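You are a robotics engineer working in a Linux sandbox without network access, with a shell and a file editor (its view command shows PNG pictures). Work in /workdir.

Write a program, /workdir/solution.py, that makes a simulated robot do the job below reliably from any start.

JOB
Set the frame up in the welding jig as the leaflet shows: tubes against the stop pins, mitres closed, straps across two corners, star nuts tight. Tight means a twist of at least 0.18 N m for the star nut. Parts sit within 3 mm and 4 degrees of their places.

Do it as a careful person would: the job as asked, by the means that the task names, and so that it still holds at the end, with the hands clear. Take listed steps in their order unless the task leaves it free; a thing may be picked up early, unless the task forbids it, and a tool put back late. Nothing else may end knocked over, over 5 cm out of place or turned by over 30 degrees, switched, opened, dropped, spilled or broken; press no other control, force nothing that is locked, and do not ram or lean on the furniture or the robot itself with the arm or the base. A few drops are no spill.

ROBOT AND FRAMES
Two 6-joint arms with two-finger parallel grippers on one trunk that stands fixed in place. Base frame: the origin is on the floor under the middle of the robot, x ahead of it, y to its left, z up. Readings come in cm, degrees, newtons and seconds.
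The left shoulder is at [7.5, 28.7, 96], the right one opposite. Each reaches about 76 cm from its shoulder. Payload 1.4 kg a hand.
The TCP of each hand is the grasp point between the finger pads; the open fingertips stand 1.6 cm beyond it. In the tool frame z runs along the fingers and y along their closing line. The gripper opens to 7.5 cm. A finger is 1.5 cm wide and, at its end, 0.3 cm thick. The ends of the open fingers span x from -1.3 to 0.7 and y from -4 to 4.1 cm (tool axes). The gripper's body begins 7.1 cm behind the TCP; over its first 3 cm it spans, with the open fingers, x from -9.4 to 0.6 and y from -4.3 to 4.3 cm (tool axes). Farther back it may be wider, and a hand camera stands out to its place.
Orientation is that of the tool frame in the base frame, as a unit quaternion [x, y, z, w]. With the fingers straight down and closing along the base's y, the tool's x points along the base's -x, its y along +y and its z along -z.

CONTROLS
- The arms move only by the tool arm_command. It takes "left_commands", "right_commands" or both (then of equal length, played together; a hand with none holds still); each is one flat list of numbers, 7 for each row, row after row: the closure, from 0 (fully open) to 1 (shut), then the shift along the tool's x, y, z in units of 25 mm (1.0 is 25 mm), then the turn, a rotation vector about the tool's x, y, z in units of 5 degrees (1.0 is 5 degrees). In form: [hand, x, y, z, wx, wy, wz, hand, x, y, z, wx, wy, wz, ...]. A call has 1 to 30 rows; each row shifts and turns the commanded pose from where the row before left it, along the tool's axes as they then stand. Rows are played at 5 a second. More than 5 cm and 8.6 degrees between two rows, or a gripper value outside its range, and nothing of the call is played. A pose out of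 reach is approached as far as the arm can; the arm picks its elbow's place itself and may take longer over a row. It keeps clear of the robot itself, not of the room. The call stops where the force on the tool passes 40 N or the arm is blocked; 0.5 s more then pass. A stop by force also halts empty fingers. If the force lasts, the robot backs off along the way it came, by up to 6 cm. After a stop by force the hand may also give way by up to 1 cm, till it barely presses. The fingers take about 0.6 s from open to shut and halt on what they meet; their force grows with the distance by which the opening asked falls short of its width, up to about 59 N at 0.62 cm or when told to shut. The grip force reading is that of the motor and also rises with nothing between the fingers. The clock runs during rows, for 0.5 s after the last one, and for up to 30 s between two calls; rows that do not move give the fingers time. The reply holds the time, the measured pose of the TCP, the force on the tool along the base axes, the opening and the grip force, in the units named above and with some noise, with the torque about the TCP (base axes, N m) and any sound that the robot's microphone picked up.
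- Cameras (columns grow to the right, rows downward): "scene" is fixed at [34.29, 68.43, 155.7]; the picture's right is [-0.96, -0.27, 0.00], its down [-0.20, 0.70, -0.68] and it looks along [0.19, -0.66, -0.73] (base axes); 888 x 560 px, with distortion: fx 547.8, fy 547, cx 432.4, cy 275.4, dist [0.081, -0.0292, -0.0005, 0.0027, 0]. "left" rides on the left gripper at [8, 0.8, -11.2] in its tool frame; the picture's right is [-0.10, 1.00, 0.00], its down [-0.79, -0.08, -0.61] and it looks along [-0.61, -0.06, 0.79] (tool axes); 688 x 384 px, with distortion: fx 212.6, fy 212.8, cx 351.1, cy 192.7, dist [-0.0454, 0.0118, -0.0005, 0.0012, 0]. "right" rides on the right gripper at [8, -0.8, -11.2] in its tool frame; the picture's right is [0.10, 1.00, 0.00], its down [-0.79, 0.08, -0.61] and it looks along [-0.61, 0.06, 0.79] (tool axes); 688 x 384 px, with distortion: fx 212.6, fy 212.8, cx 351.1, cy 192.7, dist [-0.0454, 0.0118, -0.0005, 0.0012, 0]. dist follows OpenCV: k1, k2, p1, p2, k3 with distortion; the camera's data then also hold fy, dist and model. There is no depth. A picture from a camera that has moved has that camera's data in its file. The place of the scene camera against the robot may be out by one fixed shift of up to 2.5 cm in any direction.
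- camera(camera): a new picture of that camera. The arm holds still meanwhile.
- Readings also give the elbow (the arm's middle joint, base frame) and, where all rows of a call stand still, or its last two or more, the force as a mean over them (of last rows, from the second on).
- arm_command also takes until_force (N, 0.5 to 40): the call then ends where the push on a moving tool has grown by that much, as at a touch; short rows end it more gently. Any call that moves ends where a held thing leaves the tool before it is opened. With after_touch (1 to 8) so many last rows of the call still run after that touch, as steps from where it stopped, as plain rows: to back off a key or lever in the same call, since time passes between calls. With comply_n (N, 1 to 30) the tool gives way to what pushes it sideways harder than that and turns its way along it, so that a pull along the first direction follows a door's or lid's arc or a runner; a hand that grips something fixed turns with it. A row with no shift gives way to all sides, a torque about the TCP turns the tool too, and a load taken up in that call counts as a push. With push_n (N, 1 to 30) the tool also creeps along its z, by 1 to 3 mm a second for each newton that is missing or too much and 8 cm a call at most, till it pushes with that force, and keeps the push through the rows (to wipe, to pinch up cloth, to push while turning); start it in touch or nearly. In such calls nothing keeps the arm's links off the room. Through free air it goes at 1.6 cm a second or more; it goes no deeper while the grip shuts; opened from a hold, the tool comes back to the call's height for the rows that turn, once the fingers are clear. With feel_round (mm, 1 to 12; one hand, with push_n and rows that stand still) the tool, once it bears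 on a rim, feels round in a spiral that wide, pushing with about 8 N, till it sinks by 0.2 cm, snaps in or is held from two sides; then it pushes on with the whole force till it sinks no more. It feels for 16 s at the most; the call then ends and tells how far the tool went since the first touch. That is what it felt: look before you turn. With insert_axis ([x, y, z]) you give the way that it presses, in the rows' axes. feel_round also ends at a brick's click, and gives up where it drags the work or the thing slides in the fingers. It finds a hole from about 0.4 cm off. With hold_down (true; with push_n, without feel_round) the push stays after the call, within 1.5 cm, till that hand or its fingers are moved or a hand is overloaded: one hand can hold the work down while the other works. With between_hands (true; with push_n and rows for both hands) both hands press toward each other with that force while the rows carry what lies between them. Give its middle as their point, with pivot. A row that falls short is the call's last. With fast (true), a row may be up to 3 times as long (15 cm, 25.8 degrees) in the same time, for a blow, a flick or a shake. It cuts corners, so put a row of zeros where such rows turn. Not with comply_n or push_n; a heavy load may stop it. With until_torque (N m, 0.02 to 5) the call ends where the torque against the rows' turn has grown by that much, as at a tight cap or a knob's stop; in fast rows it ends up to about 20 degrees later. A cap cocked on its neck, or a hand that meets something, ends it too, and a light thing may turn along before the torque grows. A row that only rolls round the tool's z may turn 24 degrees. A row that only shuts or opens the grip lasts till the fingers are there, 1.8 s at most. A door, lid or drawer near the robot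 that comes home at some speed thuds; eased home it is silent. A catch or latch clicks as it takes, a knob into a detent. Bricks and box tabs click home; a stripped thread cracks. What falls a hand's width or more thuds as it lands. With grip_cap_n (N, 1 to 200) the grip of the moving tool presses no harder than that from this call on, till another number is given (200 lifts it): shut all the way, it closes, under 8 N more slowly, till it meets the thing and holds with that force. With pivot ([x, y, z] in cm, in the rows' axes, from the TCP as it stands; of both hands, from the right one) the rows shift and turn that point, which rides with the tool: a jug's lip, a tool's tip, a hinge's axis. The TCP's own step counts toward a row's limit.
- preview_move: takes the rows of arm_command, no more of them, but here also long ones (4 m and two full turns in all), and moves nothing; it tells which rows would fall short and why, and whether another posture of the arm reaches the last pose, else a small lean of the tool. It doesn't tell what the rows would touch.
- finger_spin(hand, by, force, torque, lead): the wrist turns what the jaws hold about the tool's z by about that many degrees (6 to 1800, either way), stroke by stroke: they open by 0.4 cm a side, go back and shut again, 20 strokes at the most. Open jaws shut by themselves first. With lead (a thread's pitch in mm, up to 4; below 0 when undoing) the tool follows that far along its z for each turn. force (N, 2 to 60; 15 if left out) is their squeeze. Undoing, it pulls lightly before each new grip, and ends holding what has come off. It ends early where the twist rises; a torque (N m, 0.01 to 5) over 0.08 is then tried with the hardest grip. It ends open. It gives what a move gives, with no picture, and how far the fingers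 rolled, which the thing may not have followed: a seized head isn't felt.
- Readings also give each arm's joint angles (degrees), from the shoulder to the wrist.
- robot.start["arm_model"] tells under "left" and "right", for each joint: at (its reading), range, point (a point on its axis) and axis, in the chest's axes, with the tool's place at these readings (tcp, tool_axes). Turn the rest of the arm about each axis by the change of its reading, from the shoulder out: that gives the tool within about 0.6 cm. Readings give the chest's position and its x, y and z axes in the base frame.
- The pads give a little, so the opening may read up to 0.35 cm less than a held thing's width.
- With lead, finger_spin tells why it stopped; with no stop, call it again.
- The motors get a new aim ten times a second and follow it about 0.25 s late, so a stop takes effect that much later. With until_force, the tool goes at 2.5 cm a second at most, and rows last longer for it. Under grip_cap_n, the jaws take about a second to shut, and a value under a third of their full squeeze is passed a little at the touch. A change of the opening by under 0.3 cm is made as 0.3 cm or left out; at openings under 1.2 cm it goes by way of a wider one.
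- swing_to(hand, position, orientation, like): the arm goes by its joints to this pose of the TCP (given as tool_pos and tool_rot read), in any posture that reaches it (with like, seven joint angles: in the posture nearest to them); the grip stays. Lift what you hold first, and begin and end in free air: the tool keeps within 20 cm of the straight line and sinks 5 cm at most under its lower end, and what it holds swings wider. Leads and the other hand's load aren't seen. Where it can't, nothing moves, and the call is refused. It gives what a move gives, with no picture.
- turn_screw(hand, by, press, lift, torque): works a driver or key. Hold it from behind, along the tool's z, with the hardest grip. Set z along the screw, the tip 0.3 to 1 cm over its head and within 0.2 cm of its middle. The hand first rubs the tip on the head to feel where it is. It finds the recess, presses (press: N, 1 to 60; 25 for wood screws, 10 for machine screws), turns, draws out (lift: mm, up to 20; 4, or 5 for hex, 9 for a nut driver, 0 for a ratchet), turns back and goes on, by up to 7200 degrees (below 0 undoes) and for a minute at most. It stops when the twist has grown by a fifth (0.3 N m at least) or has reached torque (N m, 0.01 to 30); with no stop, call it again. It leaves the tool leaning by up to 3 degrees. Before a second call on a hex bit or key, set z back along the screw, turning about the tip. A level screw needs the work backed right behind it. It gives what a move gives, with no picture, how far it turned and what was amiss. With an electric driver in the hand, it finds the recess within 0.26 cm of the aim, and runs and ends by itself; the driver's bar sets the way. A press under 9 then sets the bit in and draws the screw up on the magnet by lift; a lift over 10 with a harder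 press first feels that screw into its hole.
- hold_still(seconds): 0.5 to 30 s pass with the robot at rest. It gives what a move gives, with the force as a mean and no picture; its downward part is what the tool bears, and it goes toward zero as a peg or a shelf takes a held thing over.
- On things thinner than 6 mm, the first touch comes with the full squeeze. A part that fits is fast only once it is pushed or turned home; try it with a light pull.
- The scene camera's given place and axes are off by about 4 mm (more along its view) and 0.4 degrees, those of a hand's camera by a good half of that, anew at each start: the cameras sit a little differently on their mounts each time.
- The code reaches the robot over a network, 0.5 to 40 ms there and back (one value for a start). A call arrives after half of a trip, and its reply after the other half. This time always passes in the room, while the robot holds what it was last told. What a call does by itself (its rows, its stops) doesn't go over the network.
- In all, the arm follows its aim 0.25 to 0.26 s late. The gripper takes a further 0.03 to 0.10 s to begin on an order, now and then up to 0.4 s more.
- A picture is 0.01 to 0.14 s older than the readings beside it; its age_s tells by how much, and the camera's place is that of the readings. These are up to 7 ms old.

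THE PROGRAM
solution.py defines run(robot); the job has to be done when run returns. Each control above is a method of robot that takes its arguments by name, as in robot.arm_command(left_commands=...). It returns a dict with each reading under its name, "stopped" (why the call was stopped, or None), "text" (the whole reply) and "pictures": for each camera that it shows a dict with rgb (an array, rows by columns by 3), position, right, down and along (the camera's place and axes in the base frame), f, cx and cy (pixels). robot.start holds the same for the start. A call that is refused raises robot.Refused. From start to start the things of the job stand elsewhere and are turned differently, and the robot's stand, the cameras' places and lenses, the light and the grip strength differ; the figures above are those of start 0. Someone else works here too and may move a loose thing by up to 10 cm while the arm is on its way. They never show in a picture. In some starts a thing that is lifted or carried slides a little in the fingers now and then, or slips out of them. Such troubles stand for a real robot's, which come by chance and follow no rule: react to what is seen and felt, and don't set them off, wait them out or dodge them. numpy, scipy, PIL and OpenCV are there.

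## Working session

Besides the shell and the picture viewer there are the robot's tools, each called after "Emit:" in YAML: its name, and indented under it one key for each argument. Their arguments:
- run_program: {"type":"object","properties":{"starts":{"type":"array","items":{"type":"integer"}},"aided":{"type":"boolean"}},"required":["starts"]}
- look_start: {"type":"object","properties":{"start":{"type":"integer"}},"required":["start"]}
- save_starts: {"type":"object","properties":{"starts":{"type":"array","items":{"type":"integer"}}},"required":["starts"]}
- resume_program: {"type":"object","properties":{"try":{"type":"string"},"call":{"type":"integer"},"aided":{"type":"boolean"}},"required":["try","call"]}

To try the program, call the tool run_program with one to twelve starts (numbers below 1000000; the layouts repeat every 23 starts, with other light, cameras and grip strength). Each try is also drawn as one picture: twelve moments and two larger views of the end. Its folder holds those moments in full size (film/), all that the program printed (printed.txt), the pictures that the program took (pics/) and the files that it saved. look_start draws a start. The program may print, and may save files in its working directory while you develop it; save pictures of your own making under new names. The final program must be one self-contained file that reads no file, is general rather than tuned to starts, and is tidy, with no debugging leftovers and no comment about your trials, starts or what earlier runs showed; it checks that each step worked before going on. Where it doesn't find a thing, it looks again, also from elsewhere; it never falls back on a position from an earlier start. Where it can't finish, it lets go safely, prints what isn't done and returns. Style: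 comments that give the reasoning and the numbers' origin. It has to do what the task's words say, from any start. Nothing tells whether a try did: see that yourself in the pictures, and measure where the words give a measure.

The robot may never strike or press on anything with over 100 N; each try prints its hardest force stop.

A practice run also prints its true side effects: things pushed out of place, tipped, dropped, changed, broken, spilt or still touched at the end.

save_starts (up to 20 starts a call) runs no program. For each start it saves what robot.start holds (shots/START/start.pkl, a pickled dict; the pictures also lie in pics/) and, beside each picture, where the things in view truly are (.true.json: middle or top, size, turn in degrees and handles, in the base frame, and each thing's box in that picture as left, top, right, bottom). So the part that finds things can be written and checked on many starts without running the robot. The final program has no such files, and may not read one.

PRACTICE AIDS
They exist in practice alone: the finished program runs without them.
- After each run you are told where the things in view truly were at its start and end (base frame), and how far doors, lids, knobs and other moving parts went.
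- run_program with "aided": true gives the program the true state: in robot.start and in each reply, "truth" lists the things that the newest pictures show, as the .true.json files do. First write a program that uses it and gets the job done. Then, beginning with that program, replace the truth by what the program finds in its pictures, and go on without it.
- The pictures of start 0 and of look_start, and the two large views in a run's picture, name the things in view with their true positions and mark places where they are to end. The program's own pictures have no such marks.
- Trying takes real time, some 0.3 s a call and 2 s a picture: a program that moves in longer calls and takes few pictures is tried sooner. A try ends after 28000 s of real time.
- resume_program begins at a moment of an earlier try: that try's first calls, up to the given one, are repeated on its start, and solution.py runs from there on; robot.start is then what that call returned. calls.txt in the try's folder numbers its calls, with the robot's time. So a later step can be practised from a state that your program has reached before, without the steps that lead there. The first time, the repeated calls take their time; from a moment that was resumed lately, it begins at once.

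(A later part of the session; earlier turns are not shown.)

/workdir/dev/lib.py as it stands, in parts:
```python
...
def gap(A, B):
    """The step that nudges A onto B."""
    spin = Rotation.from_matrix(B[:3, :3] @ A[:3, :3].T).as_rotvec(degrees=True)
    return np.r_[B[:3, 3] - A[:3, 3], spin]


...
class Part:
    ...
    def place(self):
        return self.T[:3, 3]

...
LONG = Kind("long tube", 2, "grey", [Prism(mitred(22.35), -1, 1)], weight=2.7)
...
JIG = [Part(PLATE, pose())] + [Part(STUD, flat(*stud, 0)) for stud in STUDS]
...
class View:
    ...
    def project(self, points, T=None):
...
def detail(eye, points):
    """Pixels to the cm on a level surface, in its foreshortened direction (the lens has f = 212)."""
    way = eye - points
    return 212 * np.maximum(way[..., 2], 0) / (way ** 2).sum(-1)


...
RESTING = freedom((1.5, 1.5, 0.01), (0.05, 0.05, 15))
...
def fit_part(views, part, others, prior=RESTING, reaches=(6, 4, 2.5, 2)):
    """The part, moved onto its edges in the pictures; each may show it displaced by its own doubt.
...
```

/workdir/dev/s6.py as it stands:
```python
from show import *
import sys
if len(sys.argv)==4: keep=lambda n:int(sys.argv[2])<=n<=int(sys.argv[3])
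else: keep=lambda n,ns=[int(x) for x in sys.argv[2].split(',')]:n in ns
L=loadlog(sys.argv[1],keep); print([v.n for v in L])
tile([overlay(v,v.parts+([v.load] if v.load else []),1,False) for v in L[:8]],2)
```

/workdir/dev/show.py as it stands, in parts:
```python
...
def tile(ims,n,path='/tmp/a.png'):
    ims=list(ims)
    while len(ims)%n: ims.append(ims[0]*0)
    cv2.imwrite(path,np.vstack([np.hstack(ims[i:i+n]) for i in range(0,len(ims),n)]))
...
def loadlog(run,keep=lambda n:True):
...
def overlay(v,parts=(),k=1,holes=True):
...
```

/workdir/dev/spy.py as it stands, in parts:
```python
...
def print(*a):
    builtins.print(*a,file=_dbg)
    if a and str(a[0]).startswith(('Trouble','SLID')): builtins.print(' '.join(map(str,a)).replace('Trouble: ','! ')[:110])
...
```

```bash
cd /workdir/runs; grep -nE "^LEG|^Trouble|slide|sight (short|long|strap)|review (short|long|strap)" 038_start46/dbg.txt | sed -E 's/ +/ /g' | cut -c1-170 | awk 'NR>8' | head -90; grep -B8 "cannot reach" 038_start47/dbg.txt | cut -c1-200
```

```text
96: sight short tube [ 0. -0. 0. -0. 0. 0.06] 0.01 0.93 0.93 54
106: slide [ 0.05 -0.37 0.07 -0.23 0.01 0.04] [ 0.04 -0.41 0.01 -0. -0.1 -0.47] 0.79 26 [0. 0. 0. 0. 0. 0.]
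107: slide [ 0.03 -0.02 -0.04 -0.47 -0.1 0.11] [-0. -0.01 0.01 -0.01 -0.04 0.07] 0.78 26 [-0.2 0.2 0. 0. 0. -0.05]
108: sight short tube [-0.03 -0.05 0. -0. -0. 0.55] 0.02 0.9 0.72 54
109:LEG [236 538s cpu84] L long tube p0 t0 [ 5.57 31.62 1. ] lean0 j11 r2.2 [-5.25 0. 3.6 ] lean0 j12 r1.4 near tube
110: sight long tube [0.01 0.05 0. 0. 0. 0.03] 0.02 0.95 0.94 93
120: slide [ 0.35 -0.66 0.04 0.04 -0.39 -0.11] [ 0.33 -0.69 0.01 0.07 0. -0.23] 0.77 34 [0. 0. 0. 0. 0. 0.]
121: slide [ 0.06 0.21 0.07 0.1 -0.21 0.09] [ 0.05 -0.03 0.01 0.11 -0. 0.13] 0.63 29 [0.02 0. 0. 0. 0. 0.11]
122: sight long tube [-0. -0.26 0. 0. 0. 0.13] 0.01 0.91 0.91 85
123:LEG [259 575s cpu86] L long tube p0 t-18 [14.04 28.54 1. ] lean18 j10 r2.2 [-17.62 -10.27 1. ] lean0 j23 r2.2 None
124: sight long tube [ 0.04 0.02 0. -0. -0. -0.03] 0.02 0.82 0.84 65
135: sight long tube [ 0.16 0.13 0. 0. 0. -0.1 ] 0.01 0.95 0.94 80
136:LEG [280 618s cpu87] L long tube p30 t0 [-17.18 -10.6 1. ] lean30 j50 r2.2 [5.25 0. 3.6 ] lean30 j6 r1.4 far tube
137: sight long tube [-0.04 -0.09 0. 0. 0. 0.08] 0.01 0.95 0.95 94
147: slide [ 0.29 -0.39 0.04 -0.08 -0.14 -0.07] [ 0.28 -0.4 -0. 0.14 -0. -0.18] 0.74 47 [0. 0. 0. 0. 0. 0.]
148: slide [ 0. -0.08 -0.02 -0.17 -0.42 -0.18] [-0. 0.05 -0.01 -0.12 0. -0.09] 0.7 45 [-0.15 0.35 0. 0. 0. 0.22]
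149: sight long tube [-0.11 0.08 -0. 0.01 0. 0.11] -0.0 0.96 0.98 91
150:LEG [305 656s cpu88] L short tube p40 t0 [-13.33 21.95 1. ] lean40 j33 r2.2 [ 0. -10.25 3.6 ] lean40 j10 r1.0 right tube
151: sight short tube [-0.02 -0.13 0. -0. -0. -0.34] 0.08 0.93 0.93 54
161: slide [ 0.06 -0.39 0.07 -0.42 -0.45 -0.04] [ 0.1 -0.4 0.01 -0. -0.03 -0.18] 0.46 18 [0. 0. 0. 0. 0. 0.]
162: slide [ 0.1 0.01 0.48 -0.15 -0.12 0.23] [ 0.28 -0.22 0.02 0.02 0.21 0.09] 0.45 25 [0.16 0.06 0. 0. 0. 0.16]
163: slide [ 0.16 -0.12 0.16 -0.32 -0.39 -0.03] [ 0.32 -0.28 0.01 0.03 0.05 -0.48] 0.49 33 [ 0.02 0.15 0. 0. 0. -0. ]
164: slide [ 0.17 -0.1 0.37 -1.37 -0.98 0. ] [ 0.22 -0.19 0.01 0. 0.04 0.66] 0.4 35 [-0.41 0.4 0. 0. 0. -0.39]
165: slide [-0. -0.31 0.81 -2.33 -1.61 -0.22] [ 0.03 -0.32 0.01 0.01 -0.13 0.04] 0.28 37 [-0.62 0.7 0. 0. 0. 0.13]
166: sight short tube [-0.08 0.02 -0. 0. 0. 1.94] -0.0 0.27 0.19 49
167:Trouble: the short tube is not where it should be
169: review strap [ -1.6 -19.5 0.5] [-0. -0. 0. -0. 0. 0.02] 0.8 138
171: review long tube [-5.19 -0.05 3.6 ] [-0.08 0.36 -0. -0. -0. -0.26] 0.71 138
172: review long tube [5.14 0. 3.6 ] [ 0.08 0.15 0. -0.01 -0. -0.37] 0.91 147
174: review strap [ -9.62 -21.79 0.5 ] [-0.04 -0.01 -0. 0. 0. -0.04] 0.88 103
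175: review strap [ -1.6 -19.51 0.5 ] [ 0. 0.02 -0. 0. 0. -0.07] 0.91 189
177: review long tube [-5.27 0.31 3.6 ] [-0. 0.03 0. -0. 0. -0.02] 0.6 254
178: review long tube [5.22 0.15 3.6 ] [ 0.02 -0.01 0.01 -0.01 -0.01 -0. ] 0.92 311
180: review strap [ -9.66 -21.8 0.5 ] [ 0. -0. -0. 0. -0. -0.1] 0.88 212
181: review strap [ -1.6 -19.49 0.5 ] [ 0. -0. -0. 0. 0. -0.01] 0.91 212
188: review short tube [ 0. 10.18 3.6 ] [ 0.1 0.16 0. 0. 0. -0.84] 0.92 91
189: review long tube [-5.28 0.34 3.6 ] [-0. 0.25 0. -0.01 0. 0.03] 0.63 251
190: review long tube [5.24 0.14 3.61] [-0. -0.01 0. -0.01 -0.01 -0.01] 0.92 277
192: review strap [ -9.66 -21.8 0.5 ] [ 0.02 0.01 -0. 0. -0. -0.09] 0.86 228
193: review strap [ -1.6 -19.49 0.5 ] [-0. -0.01 -0. 0. 0. 0.04] 0.87 225
201: review short tube [ 0.1 10.34 3.6 ] [ 0.02 -0.01 0. 0. 0. -0.03] 0.81 157
202: review long tube [-5.28 0.59 3.6 ] [ 0.01 -0.01 0. -0. -0. 0. ] 0.64 250
203: review long tube [5.24 0.13 3.61] [ 0.02 -0. 0. -0. -0.01 -0.05] 0.92 261
205:LEG [418 928s cpu111] R long tube p10 t0 [-5.27 0.58 3.6 ] lean10 j13 r1.4 [-5.25 0. 3.6 ] lean10 j14 r1.0 near tube
206: sight long tube [-0.01 0.03 0. -0. 0. 0. ] 0.01 0.88 0.44 88
209: slide [-0.02 0.57 -0.02 -0.07 0.06 -0.13] [-0.04 0.88 0.01 -0.15 0.01 0.02] 0.53 40 [0. 0. 0. 0. 0. 0.]
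210: slide [-0.03 -0.1 0.14 0.23 0.07 -0.01] [-0.04 -0.43 0.01 -0.03 0.02 -0.05] 0.76 44 [-0.13 0.03 0. 0. 0. -0.05]
211: slide [-0.05 -0.08 -0.08 0.03 -0.12 0. ] [-0.05 -0.13 0.01 -0.07 0.01 -0. ] 0.79 44 [-0.2 -0.02 0. 0. 0. 0.01]
212: slide [-0.04 -0.11 0.02 0.03 -0.29 0.03] [-0.05 -0.12 0.01 -0.09 0.01 0.05] 0.75 43 [-0.2 -0.02 0. 0. 0. 0.01]
213: sight long tube [ 0.04 -0.02 0. -0. 0. -0.09] 0.02 0.92 0.92 93
218: review short tube [ 0.12 10.32 3.6 ] [ 0.01 0. 0. 0. -0. 0.16] 0.94 92
219: review long tube [5.25 0.13 3.62] [-0.02 0.03 0. -0. -0. 0.09] 0.91 172
220: review long tube [-5.25 -0.13 3.6 ] [-0.04 -0.01 0. 0. 0. 0. ] 0.93 139
223:LEG [449 993s cpu116] L short tube p10 t0 [ 0.14 10.33 3.61] lean10 j15 r0.2 [ 0. 10.25 3.6 ] lean10 j16 r0.2 left tube
224: sight short tube [ 0.01 -0.01 -0. 0. 0. -0.29] -0.0 0.73 0.76 50
227: slide [ 0.07 0.06 -0.03 -0.01 0.13 -0.54] [ 0.14 0.07 -0. -0. 0.15 -0.21] 0.71 23 [0. 0. 0. 0. 0. 0.]
228: slide [ 0.06 0.06 0.09 -0.25 -0.02 0.26] [ 0.1 0.06 0. -0.01 0.04 0.29] 0.7 23 [0. 0. 0. 0. 0. 0.]
229: slide [ 0.03 0.06 0.01 0.1 0.14 -0.04] [ 0.05 0.04 0. -0.01 0.01 -0.13] 0.75 24 [0. 0. 0. 0. 0. 0.]
230: sight short tube [-0.05 -0.02 0. -0. 0. -0.12] 0.0 0.84 0.85 50
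231:LEG [465 1022s cpu116] L long tube p40 t0 [5.23 0.16 3.62] lean40 j9 r2.2 [5.25 0. 3.6 ] lean40 j9 r2.2 far tube
232: sight long tube [ 0.04 -0.04 0. 0. 0. 0.05] 0.02 0.89 0.86 88
235: slide [ 0.12 0.1 0.13 -0.08 -0.18 -0.18] [ 0.08 0.13 0. 0.07 0.01 -0.73] 0.71 35 [0. 0. 0. 0. 0. 0.]
236: slide [0.05 0.07 0.28 0. 0.04 0.3 ] [ 0.02 -0.23 0.03 0.32 0.01 -0.01] 0.47 54 [-0.01 -0.1 0. 0. 0. -0.02]
237: slide [-0.16 -0.13 0.08 -0.07 0.08 -0.11] [-0.18 -0.27 0.02 0.07 0.01 -0.29] 0.46 54 [-0.01 0.13 0. 0. 0. 0.16]
238: slide [ 0.01 -0.01 -0.06 0.03 -0.15 0.01] [ 0.02 0.01 0.01 -0.14 0. 0.19] 0.47 52 [-0.01 0.13 0. 0. 0. 0.16]
239: sight long tube [0.1 0.23 0. 0. 0. 0.39] 0.01 0.9 0.91 88
240:LEG [485 1049s cpu117] L long tube p40 t0 [5.35 0.21 3.6 ] lean40 j9 r2.2 [5.25 0. 3.6 ] lean40 j9 r2.2 far tube
241: sight long tube [-0. -0.02 0. 0. 0. 0.1 ] 0.01 0.9 0.88 88
244: slide [ 0.08 0.09 0.02 -0.02 0.06 0.37] [ 0.06 0.16 -0. -0.01 -0.01 0.42] 0.63 30 [0. 0. 0. 0. 0. 0.]
245: slide [-0.04 0.09 0.02 -0.3 -0.46 0.13] [-0.05 0.11 0. -0.06 -0. 0.08] 0.63 30 [-0.22 0.09 0. 0. 0. 0.04]
246: slide [-0.08 0. 0.05 -0.18 -0.56 0.03] [-0.09 -0.06 0.01 0.09 -0.01 -0.06] 0.66 36 [-0.2 0.08 0. 0. 0. 0.09]
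247: sight long tube [0.08 0.09 0. 0. 0. 0.26] 0.01 0.88 0.83 89
248:LEG [508 1077s cpu118] R short tube p20 t0 [ -1.02 -10.67 3.6 ] lean20 j26 r1.0 [ 0. -10.25 3.6 ] lean20 j22 r0.6 right tube
249: sight short tube [ 0.05 -0.01 0. 0. -0. -0.1 ] 0.02 0.92 0.92 53
259: slide [ 0.06 -0.29 0.04 0.13 -0.21 0.17] [ 0.09 -0.27 0.01 0.01 -0.07 0.37] 0.83 23 [0. 0. 0. 0. 0. 0.]
260: slide [-0.06 0.03 0.04 -0.23 -0.1 -0.1 ] [ 0.11 0.02 0.01 0.01 0.07 -0.18] 0.72 21 [-0.06 0.29 0. 0. 0. 0.07]
261: sight short tube [ 0.02 -0.03 0. 0. 0. -0.17] 0.0 0.87 0.47 50
262: review strap [ -1.6 -19.5 0.5] [ 0. 0.01 -0. -0. 0. 0.2 ] 0.72 53
267: review long tube [-5.29 -0.14 3.6 ] [ 0. -0.01 0. -0. 0. -0.05] 0.88 201
268: review short tube [-0.01 10.28 3.6 ] [0.05 0.02 0. 0. 0. 0.69] 0.65 121
269: review long tube [5.25 0.1 3.6 ] [ 0.01 -0.02 0. 0. -0.01 0.22] 0.76 323
270: review short tube [ -0.04 -10.25 3.6 ] [ 0.01 0.02 0. -0. 0. -0.01] 0.91 81
271:LEG [543 1154s cpu120] R strap p0 t0 [ -9.64 -21.79 0.49] lean0 j36 r2.2 [-17.62 -10.27 0.5 ] lean0 j44 r2.2 None
272: sight strap [ 0.04 -0.05 -0. -0. -0. 0.02] -0.01 0.85 0.85 64
282: sight strap [ 0. 0.03 -0. 0. -0. -0.26] -0.0 0.78 0.77 64
283:LEG [561 1190s cpu121] L strap p0 t0 [-17.5 -10.28 0.5 ] lean0 j10 r2.2 [-2.5 7.5 5.1] lean0 j13 r0.6 left strap
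284: sight strap [-0.03 0.1 -0. 0. -0. 0.23] -0.07 0.8 0.74 64
295: slide [-0.03 0.05 -0. -0.16 -0.15 0.17] [-0.01 0.06 0. 0.02 -0.01 0.22] 0.69 36 [0. 0. 0. 0. 0. 0.]
296: sight strap [ 0.03 0.02 -0. -0. 0. 0.19] -0.0 0.85 0.85 60
297:Trouble: no way was found to bring a strap to its place
   slide [-0.26 -0.05  1.89 -1.11  0.22  0.15] [-0.2   0.03 -0.   -0.02  0.02  1.05] 0.36 50 [0. 0. 0. 0. 0. 0.]
   slide [ 0.05  0.03 -0.01 -0.03 -0.15 -0.17] [ 0.05  0.05 -0.   -0.01  0.01  0.39] 0.36 49 [-0.04 -0.06  0.    0.    0.   -0.11]
   sight strap [-0.12 -0.04 -0.    0.   -0.   -3.26] -0.0 0.82 0.76 60
LEG [317 630s cpu98] L strap p0 t0 [-2.57  7.49  5.1 ] lean0 j9 r0.6 [-2.5  7.5  5.1] lean0 j18 r0.6 left strap
   sight strap [-0.02 -0.03  0.   -0.    0.   -0.19] 0.0 0.85 0.8 61
   at grip [ 0.   -0.06  0.05  0.02 -0.11 -0.06]
   gripped [ 0.01 -0.05  0.03  0.05 -0.07 -0.13] 2.17 52.7
   slide [ -0.09  -0.08  -0.     0.09   0.01 176.53] [ -0.04  -0.06  -0.    -0.02  -0.02 176.52] 0.77 38 [0. 0. 0. 0. 0. 0.]
Trouble: the left arm cannot reach there
```

```bash
cd /workdir/runs; sed -n 150,166p 038_start46/dbg.txt | sed -E 's/ +/ /g' | cut -c1-170; grep -B26 "cannot reach" 038_start47/dbg.txt | head -20| sed -E 's/ +/ /g' | cut -c1-170; cd ../dev; python3 s6.py 038_start46 313 345
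```

```text
LEG [305 656s cpu88] L short tube p40 t0 [-13.33 21.95 1. ] lean40 j33 r2.2 [ 0. -10.25 3.6 ] lean40 j10 r1.0 right tube
 sight short tube [-0.02 -0.13 0. -0. -0. -0.34] 0.08 0.93 0.93 54
 at grip [ 0.11 -0.02 0.02 0.08 -0.08 0.01]
 gripped [ 0.15 -0. 0.02 0.04 -0.13 -0.01] 1.98 59.1
 lifted [ 0.04 0.11 -0.06 0.09 0.02 -0.04]
 inspect [ 0.02 -0. 0. -0.02 0.01 -0.06] 0.68 0.63 23 1.98
 true-belief [-0.05 0. -0.11] tilt 0 vs 0 yaw 0.2
 inspect [ 0.01 0. 0. -0.04 -0.08 -0.06] 0.57 0.38 22 1.98
 true-belief [-0.04 0.01 -0.02] tilt 0 vs 0 yaw 0.1
 [320] low tip [-0.3 -0.16 0.5 ] rot [-0.01 0.14 0.08] F [ 0.1 0.2 -2. ] M [-0.01 0.03 0.04] open 1.98 
 [321] seat tip [ 0.08 -0.32 0.06] rot [-0.33 -0.42 0.03] F [-0.5 0.3 -0.2] M [ 0.01 0. -0.01] open 1.98 
 slide [ 0.06 -0.39 0.07 -0.42 -0.45 -0.04] [ 0.1 -0.4 0.01 -0. -0.03 -0.18] 0.46 18 [0. 0. 0. 0. 0. 0.]
 slide [ 0.1 0.01 0.48 -0.15 -0.12 0.23] [ 0.28 -0.22 0.02 0.02 0.21 0.09] 0.45 25 [0.16 0.06 0. 0. 0. 0.16]
 slide [ 0.16 -0.12 0.16 -0.32 -0.39 -0.03] [ 0.32 -0.28 0.01 0.03 0.05 -0.48] 0.49 33 [ 0.02 0.15 0. 0. 0. -0. ]
 slide [ 0.17 -0.1 0.37 -1.37 -0.98 0. ] [ 0.22 -0.19 0.01 0. 0.04 0.66] 0.4 35 [-0.41 0.4 0. 0. 0. -0.39]
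 slide [-0. -0.31 0.81 -2.33 -1.61 -0.22] [ 0.03 -0.32 0.01 0.01 -0.13 0.04] 0.28 37 [-0.62 0.7 0. 0. 0. 0.13]
 sight short tube [-0.08 0.02 -0. 0. 0. 1.94] -0.0 0.27 0.19 49
 review stop pin [-7.5 7.49 3.8 ] [ 0.01 -0.02 -0. 0. 0. -0. ] 0.73 72
 review stop pin [ 2.49 12.45 3.8 ] [-0.01 0.06 -0. 0. -0. 0. ] 0.72 29
 review stop pin [-2.53 12.52 3.8 ] [ 0.01 -0.02 0. -0. 0. -0. ] 0.87 47
 review long tube [-5.25 0.04 3.6 ] [ 0.02 -0.04 0. -0. 0. 0.02] 0.82 233
 review long tube [5.31 0.07 3.6 ] [ 0.02 0.02 0. 0. -0.01 0.05] 0.92 218
 review short tube [ -0.09 -10.3 3.6 ] [-0.03 0.02 0. 0. -0. 0. ] 0.92 84
LEG [291 584s cpu97] L strap p-10 t0 [-11.86 -18. 0.5 ] lean10 j5 r0.6 [-2.5 7.5 5.1] lean10 j12 r0.6 left strap
 sight strap [ 0.07 -0.04 -0. 0. 0. 0.12] -0.03 0.8 0.81 59
 at grip [ 0.05 0.11 0.06 -0.02 0.13 0.06]
 gripped [ 0.07 0.11 0.07 -0.02 0.12 0.08] 2.17 53.2
 lifted [-0.02 0.08 -0.37 0.11 0.06 -0.12]
 inspect [ 0.02 -0.01 -0. 0.01 -0.02 -0.06] 0.67 0.68 41 2.17
 true-belief [ 0.01 0.06 -0.05] tilt 0 vs 0 yaw -0.3
 inspect [ 0.03 -0.01 0.06 0. -0.48 -0.03] 0.75 0.72 42 2.17
 true-belief [ 0.02 -0.05 0.05] tilt 0 vs 1 yaw -0.0
 [306] above tip [ 0.06 -0. 3.11] rot [ 0.21 -0.36 0.2 ] F [ 0.8 -0.2 -1.5] M [ 0.02 0. -0.02] open 2.17 
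 [307] peck tip [-0.33 -0.05 2.05] rot [-0.53 0.58 0.07] F [-1.4 0.5 -1.2] M [-0.02 0.01 0. ] open 2.17 
 [308] seat tip [-0.19 -0.13 1.93] rot [-1.21 0.06 0.13] F [1.8 1.7 7.4] M [ 0.06 -0.01 0.03] open 2.17 
 slide [-0.26 -0.05 1.89 -1.11 0.22 0.15] [-0.2 0.03 -0. -0.02 0.02 1.05] 0.36 50 [0. 0. 0. 0. 0. 0.]
 slide [ 0.05 0.03 -0.01 -0.03 -0.15 -0.17] [ 0.05 0.05 -0. -0.01 0.01 0.39] 0.36 49 [-0.04 -0.06 0. 0. 0. -0.11]
[313, 316, 322, 327, 332, 337, 342]
```

View /tmp/a.png

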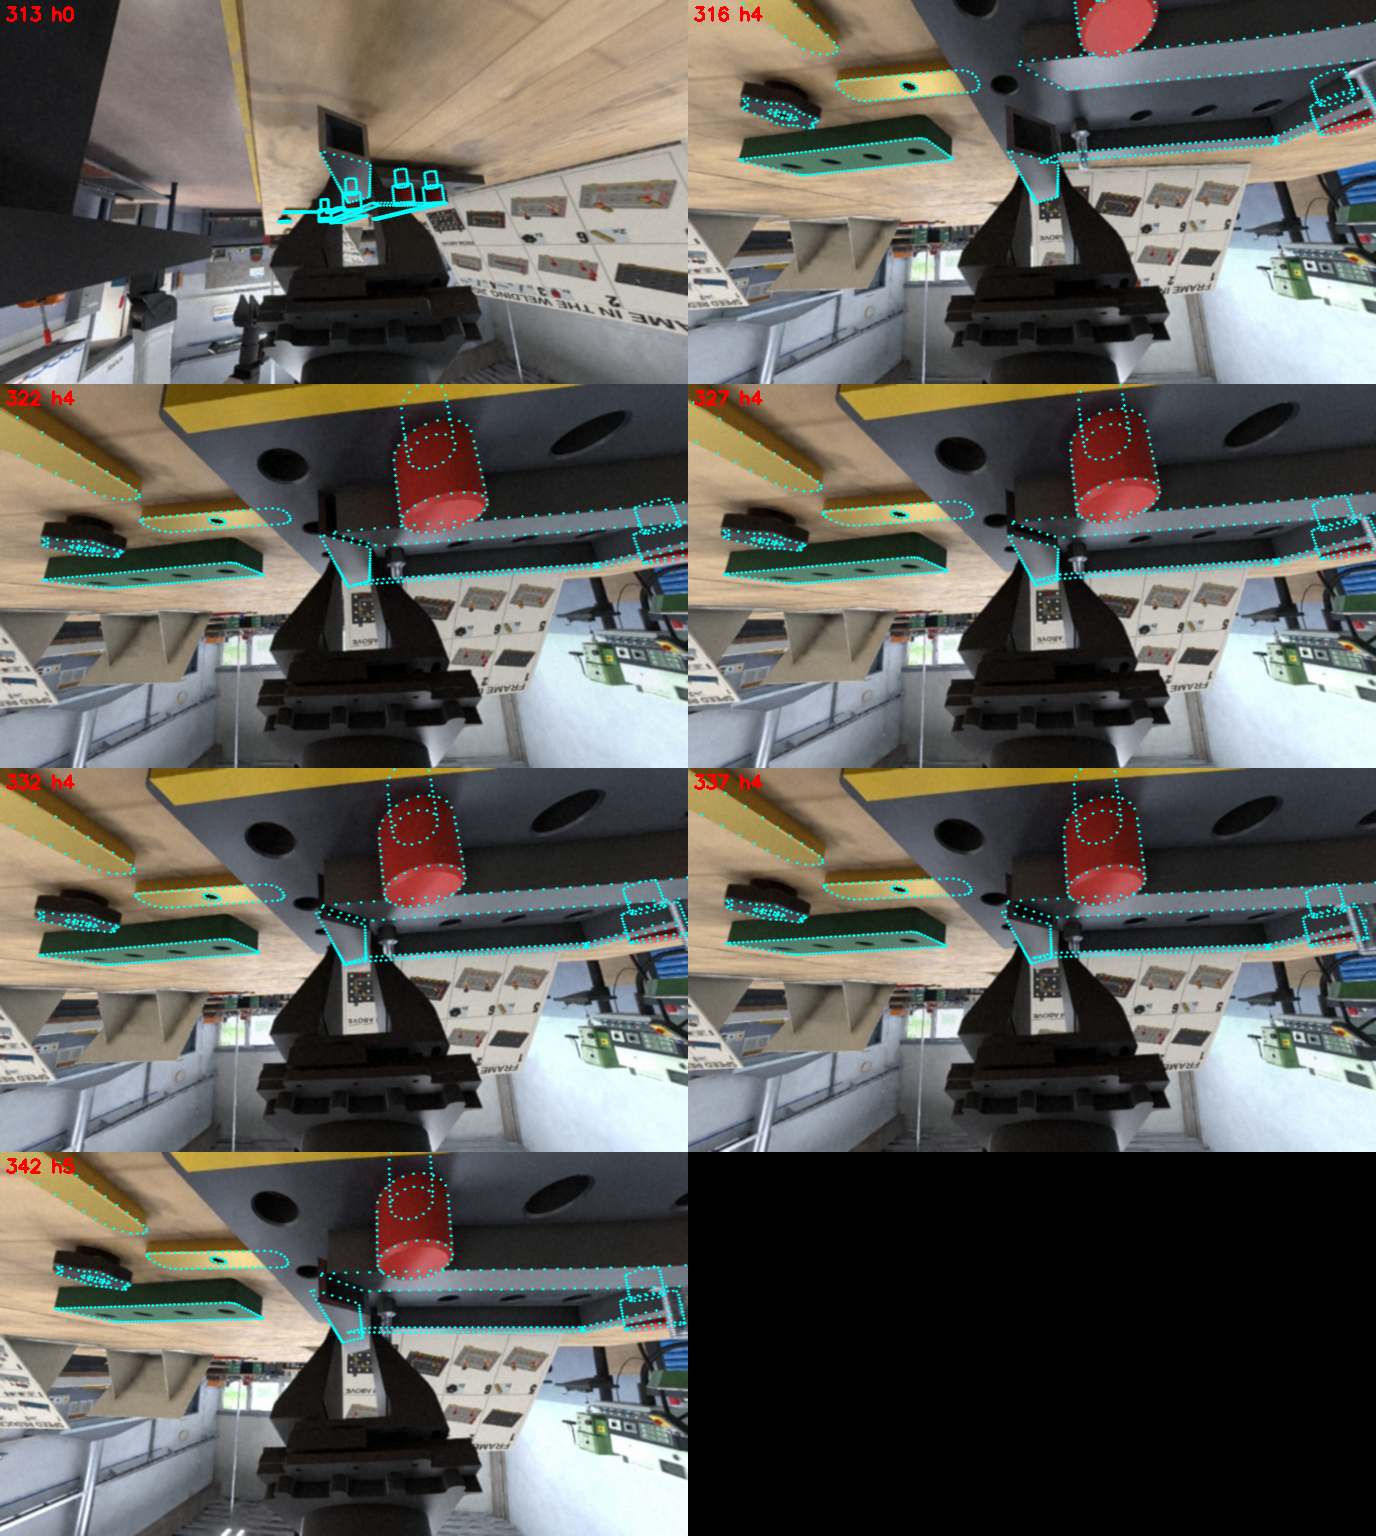

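```bash
cd /workdir/runs; sed -n '283,400p' 038_start46/dbg.txt | grep -vE "stop pin|star nut|holder|review strap|true-b" | sed -E 's/ +/ /g' | cut -c1-150 | head -42; for r in 48 50 55 56 57; do echo $r; grep -E "^LEG|^TIGHT" 038_start$r/dbg.txt | wc -l; grep -c "peck tip" 038_start$r/dbg.txt; grep -E "stroke|resists| nut \[" 038_start$r/dbg.txt | grep -v "review\|found\|sight\|LEG" | sed -E 's/ +/ /g' | cut -c1-60 | tr '\n' ';'; done
```

```text
LEG [561 1190s cpu121] L strap p0 t0 [-17.5 -10.28 0.5 ] lean0 j10 r2.2 [-2.5 7.5 5.1] lean0 j13 r0.6 left strap
 sight strap [-0.03 0.1 -0. 0. -0. 0.23] -0.07 0.8 0.74 64
 at grip [ 0.11 -0.05 -0. -0.22 -0.06 0.12]
 gripped [-0.02 -0.01 -0.02 -0.03 0.05 0.12] 2.16 59.0
 lifted [ 0.04 0.07 -0.46 0.2 0.09 0.05]
 inspect [-0.06 -0.01 -0.07 -0. 0.16 -0.06] 0.59 0.48 40 2.16
 inspect [-0.1 -0.01 -0.02 -0.02 0.1 0.03] 0.71 0.73 40 2.16
 [576] above tip [-0.01 0.06 3.15] rot [-0.1 -0. -0.13] F [-1.4 0.2 -1.2] M [-0.01 0.03 -0.07] open 2.16 
 [577] peck tip [-0.01 0.22 2.17] rot [ 0.14 -0.22 0.19] F [ 0.3 0.2 -1.9] M [-0.01 0.02 -0.01] open 2.16 
 [578] seat tip [-0.06 0.08 -0.03] rot [-0.11 -0.06 0.2 ] F [-2.9 1.1 -1.3] M [-0.01 -0.03 0. ] open 2.16 
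 slide [-0.03 0.05 -0. -0.16 -0.15 0.17] [-0.01 0.06 0. 0.02 -0.01 0.22] 0.69 36 [0. 0. 0. 0. 0. 0.]
 sight strap [ 0.03 0.02 -0. -0. 0. 0.19] -0.0 0.85 0.85 60
Trouble: no way was found to bring a strap to its place
RECOVER [583 1236s cpu123]
 review short tube [ 0.04 10.3 3.6 ] [-0.03 -0. 0. 0. -0. -0.07] 0.57 104
 review long tube [5.26 0.08 3.6 ] [-0. 0.07 0. 0. -0.01 -0.12] 0.91 231
 picked out; missing [] [595 1273s cpu123]
Trouble: no way was found to bring a strap to its place
RECOVER [595 1273s cpu124]
 review long tube [-5.28 -0.15 3.61] [-0. 0.01 0. 0. 0. 0.01] 0.85 139
 review long tube [5.26 0.15 3.6 ] [-0.01 0.23 0. -0. -0.01 0.01] 0.6 237
 picked out; missing [] [607 1304s cpu124]
LEG [607 1304s cpu124] L long tube p40 t0 [5.25 0.38 3.6 ] lean40 j10 r2.2 [5.25 0. 3.6 ] lean40 j9 r2.2 far tube
 sight long tube [-0.01 -0.25 0. 0.01 0. 0.04] 0.01 0.87 0.87 90
 at grip [ 0.01 0.06 -0.03 0.03 -0.04 0.04]
 gripped [ 0.03 -0.01 0. -0. -0.07 0.05] 1.98 58.5
 slide [ 0.04 0.16 -0.04 0.09 -0.04 0.41] [ 0.02 0.16 0.01 -0.1 0. 0.19] 0.7 36 [0. 0. 0. 0. 0. 0.]
 slide [ 0.02 0. 0.07 -0.37 -0.83 0.11] [ 0.01 0.07 0. -0.17 -0. 0.02] 0.73 39 [-0.51 0.09 0. 0. 0. -0.08]
 sight long tube [0.02 0.23 0. 0. 0. 0.18] 0.02 0.9 0.93 89
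Trouble: no way was found to bring a strap to its place
RECOVER [624 1326s cpu125]
 review long tube [-5.29 -0.13 3.61] [-0.01 0.28 0. -0. 0. -0.04] 0.49 110
 review short tube [ 0.01 10.3 3.6 ] [-0.29 0. -0. -0. -0. 0.06] 0.68 81
 review long tube [5.3 0.23 3.6 ] [-0. -0. 0. 0. -0. 0.02] 0.94 216
 picked out; missing [] [635 1354s cpu126]
Trouble: no way was found to bring a strap to its place
RECOVER [635 1354s cpu126]
 review short tube [ -0.03 -10.23 3.6 ] [-0.09 0. 0. 0. 0. 0.05] 0.74 141
 review long tube [5.29 0.23 3.6 ] [-0.01 0.03 0. -0.01 -0. 0.15] 0.89 171
 picked out; missing [] [645 1378s cpu127]
Trouble: no way was found to bring a strap to its place
RECOVER [645 1378s cpu128]
48
17
21
 stroke left 168.0 0.0; nut [-2.51 7.52 7.4 ] 0.78 0.6; resists 3 0.05 [-0.06 0.14 -0.02 0.04 -0.16 -0.26]; resists 5 0.25 [-0.05 0.12 -0.01 0.06 -0.17 -0.51]; resists 7 0.5 [-0.02 0.1 -0. 0.05 -0.18 -0.93]; nut [-2.49 7.49 6.65] 0.03 0.62; stroke left 168.0 0.0; nut [ 2.5 -7.48 7.36] 0.74 0.58; resists 3 0.25 [-0.11 0.12 0.01 0.17 0.04 -0.38]; resists 5 0.41 [-0.08 0.07 0.02 0.05 0.02 -0.9 ]; resists 7 0.42 [-0.07 0.08 0.02 -0.14 -0.23 -3.47]; resists 9 0.53 [-0.07 0.07 0.01 -0.08 -0.19 -4. ]; nut [ 2.5 -7.51 6.66] 0.04 0.61;50
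22
17
 stroke left 168.0 0.0; nut [-2.5 7.52 7.36] 0.74 0.62; resists 3 0.18 [-0. -0.02 0.01 -0.46 -0.17 -0.4 ]; resists 5 0.4 [ 0. -0.02 0.02 -0.45 -0.14 -0.7 ]; resists 7 0.42 [ 0.02 -0.04 0.01 -0.43 -0.13 -1.99]; resists 9 0.49 [ 0.02 -0.05 -0.01 -0.46 0.01 -3.95]; nut [-2.5 7.5 6.69] 0.07 0.61; stroke left 168.0 10.000000000000012; nut [ 2.51 -7.49 7.38] 0.76 0.65; resists 3 0.16 [-0.01 0.03 0.01 -0.32 0.18 -0.24]; resists 5 0.38 [-0.02 0.02 -0. -0.28 0.2 -1.14]; resists 7 0.4 [-0.02 0.03 -0. -0.29 0.25 -2.8 ]; resists 9 0.46 [-0.02 0.01 -0. -0.23 0.23 -4.21]; nut [ 2.49 -7.5 6.64] 0.02 0.61;55
23
12
 stroke left 168.0 0.0; nut [-2.51 7.52 7.39] 0.77 0.59; resists 3 0.16 [-0. -0.06 -0.01 -0.13 0.59 -0.36]; resists 5 0.33 [-0.03 -0.05 -0. -0.14 0.54 -1.07]; resists 7 0.38 [-0.03 -0.05 0. -0.31 0.22 -2.85]; resists 9 0.4 [-0.05 -0.05 0.01 -0.33 0.06 -4.7 ]; resists 11 0.37 [-0.05 -0.06 0.02 -0.41 0.1 -6.97]; resists 13 0.45 [-0.07 -0.05 0.01 -0.42 -0.04 -8.42]; resists 15 0.44 [ -0.06 -0.06 0.02 -0.44 0.14 -10.21]; resists 3 0.18 [-0.02 0. -0.01 -0.23 0.02 -0.23]; resists 5 0.35 [-0.05 -0.03 -0. -0.21 0.05 -0.59]; resists 7 0.44 [-0.04 -0.04 0. -0.3 0.04 -1.99]; resists 9 0.44 [-0.05 -0.07 -0.01 -0.33 0.09 -3.63]; resists 11 0.49 [-0.05 -0.06 0.01 -0.43 0.21 -5.31]; nut [-2.51 7.51 6.7 ] 0.08 0.58; stroke left 168.0 0.0; nut [ 2.49 -7.48 7.39] 0.77 0.57; resists 3 0.13 [-0.09 0.1 0.01 -0.09 -0.04 -0.27]; resists 5 0.28 [-0.07 0.07 0.01 -0.03 -0.16 -0.54]; resists 7 0.54 [-0.05 0.09 0.02 -0.07 -0.23 -1.68]; nut [ 2.49 -7.5 6.65] 0.03 0.6;56
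19
10
 stroke left 168.0 0.0; nut [-2.51 7.5 7.38] 0.76 0.56; resists 3 0.16 [-0. -0.1 -0. -0.28 0.52 -0.51]; resists 5 0.27 [-0.02 -0.12 0. -0.29 0.41 -1.28]; resists 7 0.25 [-0.04 -0.1 -0. -0.35 0.2 -2.91]; resists 9 0.31 [-0.05 -0.09 -0.01 -0.38 -0.04 -4.8 ]; resists 11 0.32 [-0.09 -0.11 -0.04 -0.36 0.09 -6.61]; resists 13 0.39 [-0.09 -0.1 -0.05 -0.36 0.14 -9.02]; resists 15 0.4 [ -0.1 -0.1 -0.05 -0.36 0.07 -10.41]; resists 3 0.1 [-0. -0.08 -0.04 -0.22 0.35 -0.37]; resists 5 0.29 [-0.01 -0.12 -0.02 -0.13 0.29 -0.67]; resists 7 0.43 [-0.02 -0.1 -0.04 -0.25 0.13 -1.85]; resists 9 0.49 [-0.09 -0.07 -0.07 -0.16 0.04 -3.74]; nut [-2.5 7.51 6.64] 0.02 0.6; stroke left 168.0 10.000000000000012; nut [ 2.51 -7.5 7.38] 0.76 0.58; resists 3 0.18 [-0. 0. -0.01 -0.21 -0.16 -0.3 ]; resists 5 0.32 [-0.01 0.02 -0.01 -0.14 -0.15 -1.5 ]; resists 7 0.36 [-0.01 0.05 -0.02 -0.13 -0.13 -3.36]; resists 9 0.38 [-0.02 0.05 -0.02 -0.21 -0.07 -5.24]; resists 11 0.43 [-0.02 0.06 -0.02 -0.2 -0.03 -6.73]; resists 13 0.5 [-0.02 0.05 -0.02 -0.19 -0.05 -8.64]; nut [ 2.5 -7.5 6.67] 0.05 0.64;57
16
8
 stroke left 168.0 0.0; nut [-2.5 7.51 7.37] 0.75 0.57; resists 3 0.23 [-0.08 0.18 0.01 -0.17 -0.14 -0.3 ]; resists 5 0.34 [-0.04 0.18 -0. -0.18 -0.09 -1.22]; resists 7 0.38 [-0.04 0.19 0.01 -0.17 0.01 -2.9 ]; resists 9 0.4 [-0.01 0.21 0.01 -0.07 0. -4.69]; resists 11 0.41 [-0.01 0.22 0. -0.16 0.03 -6.7 ]; resists 13 0.41 [ 0.02 0.22 0. -0.15 -0.02 -8.97]; resists 15 0.44 [ 0.02 0.22 0.01 -0.13 -0. -10.64]; resists 3 0.06 [ 0. -0.09 -0. -0.29 0.29 -0.27]; resists 5 0.32 [-0.01 -0.08 -0.01 -0.27 0.2 -0.97]; resists 7 0.36 [-0.05 -0.08 -0.03 -0.24 0.02 -2.59]; resists 9 0.45 [-0.05 -0.04 -0.04 -0.19 -0.17 -4.09]; resists 11 0.49 [-0.06 -0.05 -0.04 -0.18 -0.18 -5.78]; nut [-2.5 7.51 6.68] 0.06 0.56; stroke left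 168.0 0.0; nut [ 2.5 -7.49 7.36] 0.74 0.55; resists 3 0.1 [-0.03 0.17 -0.01 -0.32 0.02 -0.3 ]; resists 5 0.42 [-0.02 0.16 -0.01 -0.28 0.03 -0.64]; resists 7 0.45 [ 0. 0.14 -0. -0.29 0.07 -1.78]; resists 9 0.48 [ 0. 0.14 -0. -0.27 0.09 -3.36]; nut [ 2.5 -7.51 6.65] 0.03 0.62;
```

```bash
cd /workdir/dev; cat > q6.py <<'E'
from show import *
L=loadlog('038_start46',lambda n:595<n<=607)
parts=L[-1].parts; far=[p for p in parts if p.kind is LONG and p.place[0]>3][0]; oth=JIG+[p for p in parts if p is not far]
print([v.n for v in L],far.place)
ims=[]
for v in L:
    for r in ((6,4,2.5,2),(2,2)):
        s=fit_part([v],far,oth,RESTING,r); print(v.n,r,gap(far.T,s.T),round(s.share,2),round(s.worst,2),s.seen,round(float(detail(v.T[:3,3],far.place)),1))
    for y in (10.2,-10.2):
        c=v.project(np.array([5.2,y,4.6])); k=5
        im=overlay(v,[far],k,False); x0,y0=int(np.clip(c[0]*k-200,0,688*k-400)),int(np.clip(c[1]*k-200,0,384*k-400)); ims.append(im[y0:y0+400,x0:x0+400])
s=fit_part(L,far,oth); print(gap(far.T,s.T),s.share,s.worst)
tile(ims[0::2]+ims[1::2],len(L))
E
python3 q6.py
```

```text
[600, 603, 607] [5.26 0.15 3.6 ]
600 (6, 4, 2.5, 2) [-0.02  0.29  0.   -0.   -0.   -0.05] 0.89 0.83 60 5.9
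600 (2, 2) [-0.02  0.29  0.   -0.   -0.   -0.05] 0.89 0.83 60 5.9
603 (6, 4, 2.5, 2) [ 0.    0.19  0.    0.   -0.    0.03] 0.87 0.56 89 9.0
603 (2, 2) [ 0.    0.19  0.    0.   -0.    0.02] 0.87 0.56 89 9.0
607 (6, 4, 2.5, 2) [-0.   -0.03  0.    0.01 -0.    0.05] 0.86 0.71 90 7.4
607 (2, 2) [-0.01 -0.03  0.    0.01 -0.    0.04] 0.86 0.71 90 7.4
[-0.01  0.23  0.   -0.   -0.01  0.01] 0.8742470885523523 0.4549937066092824
```

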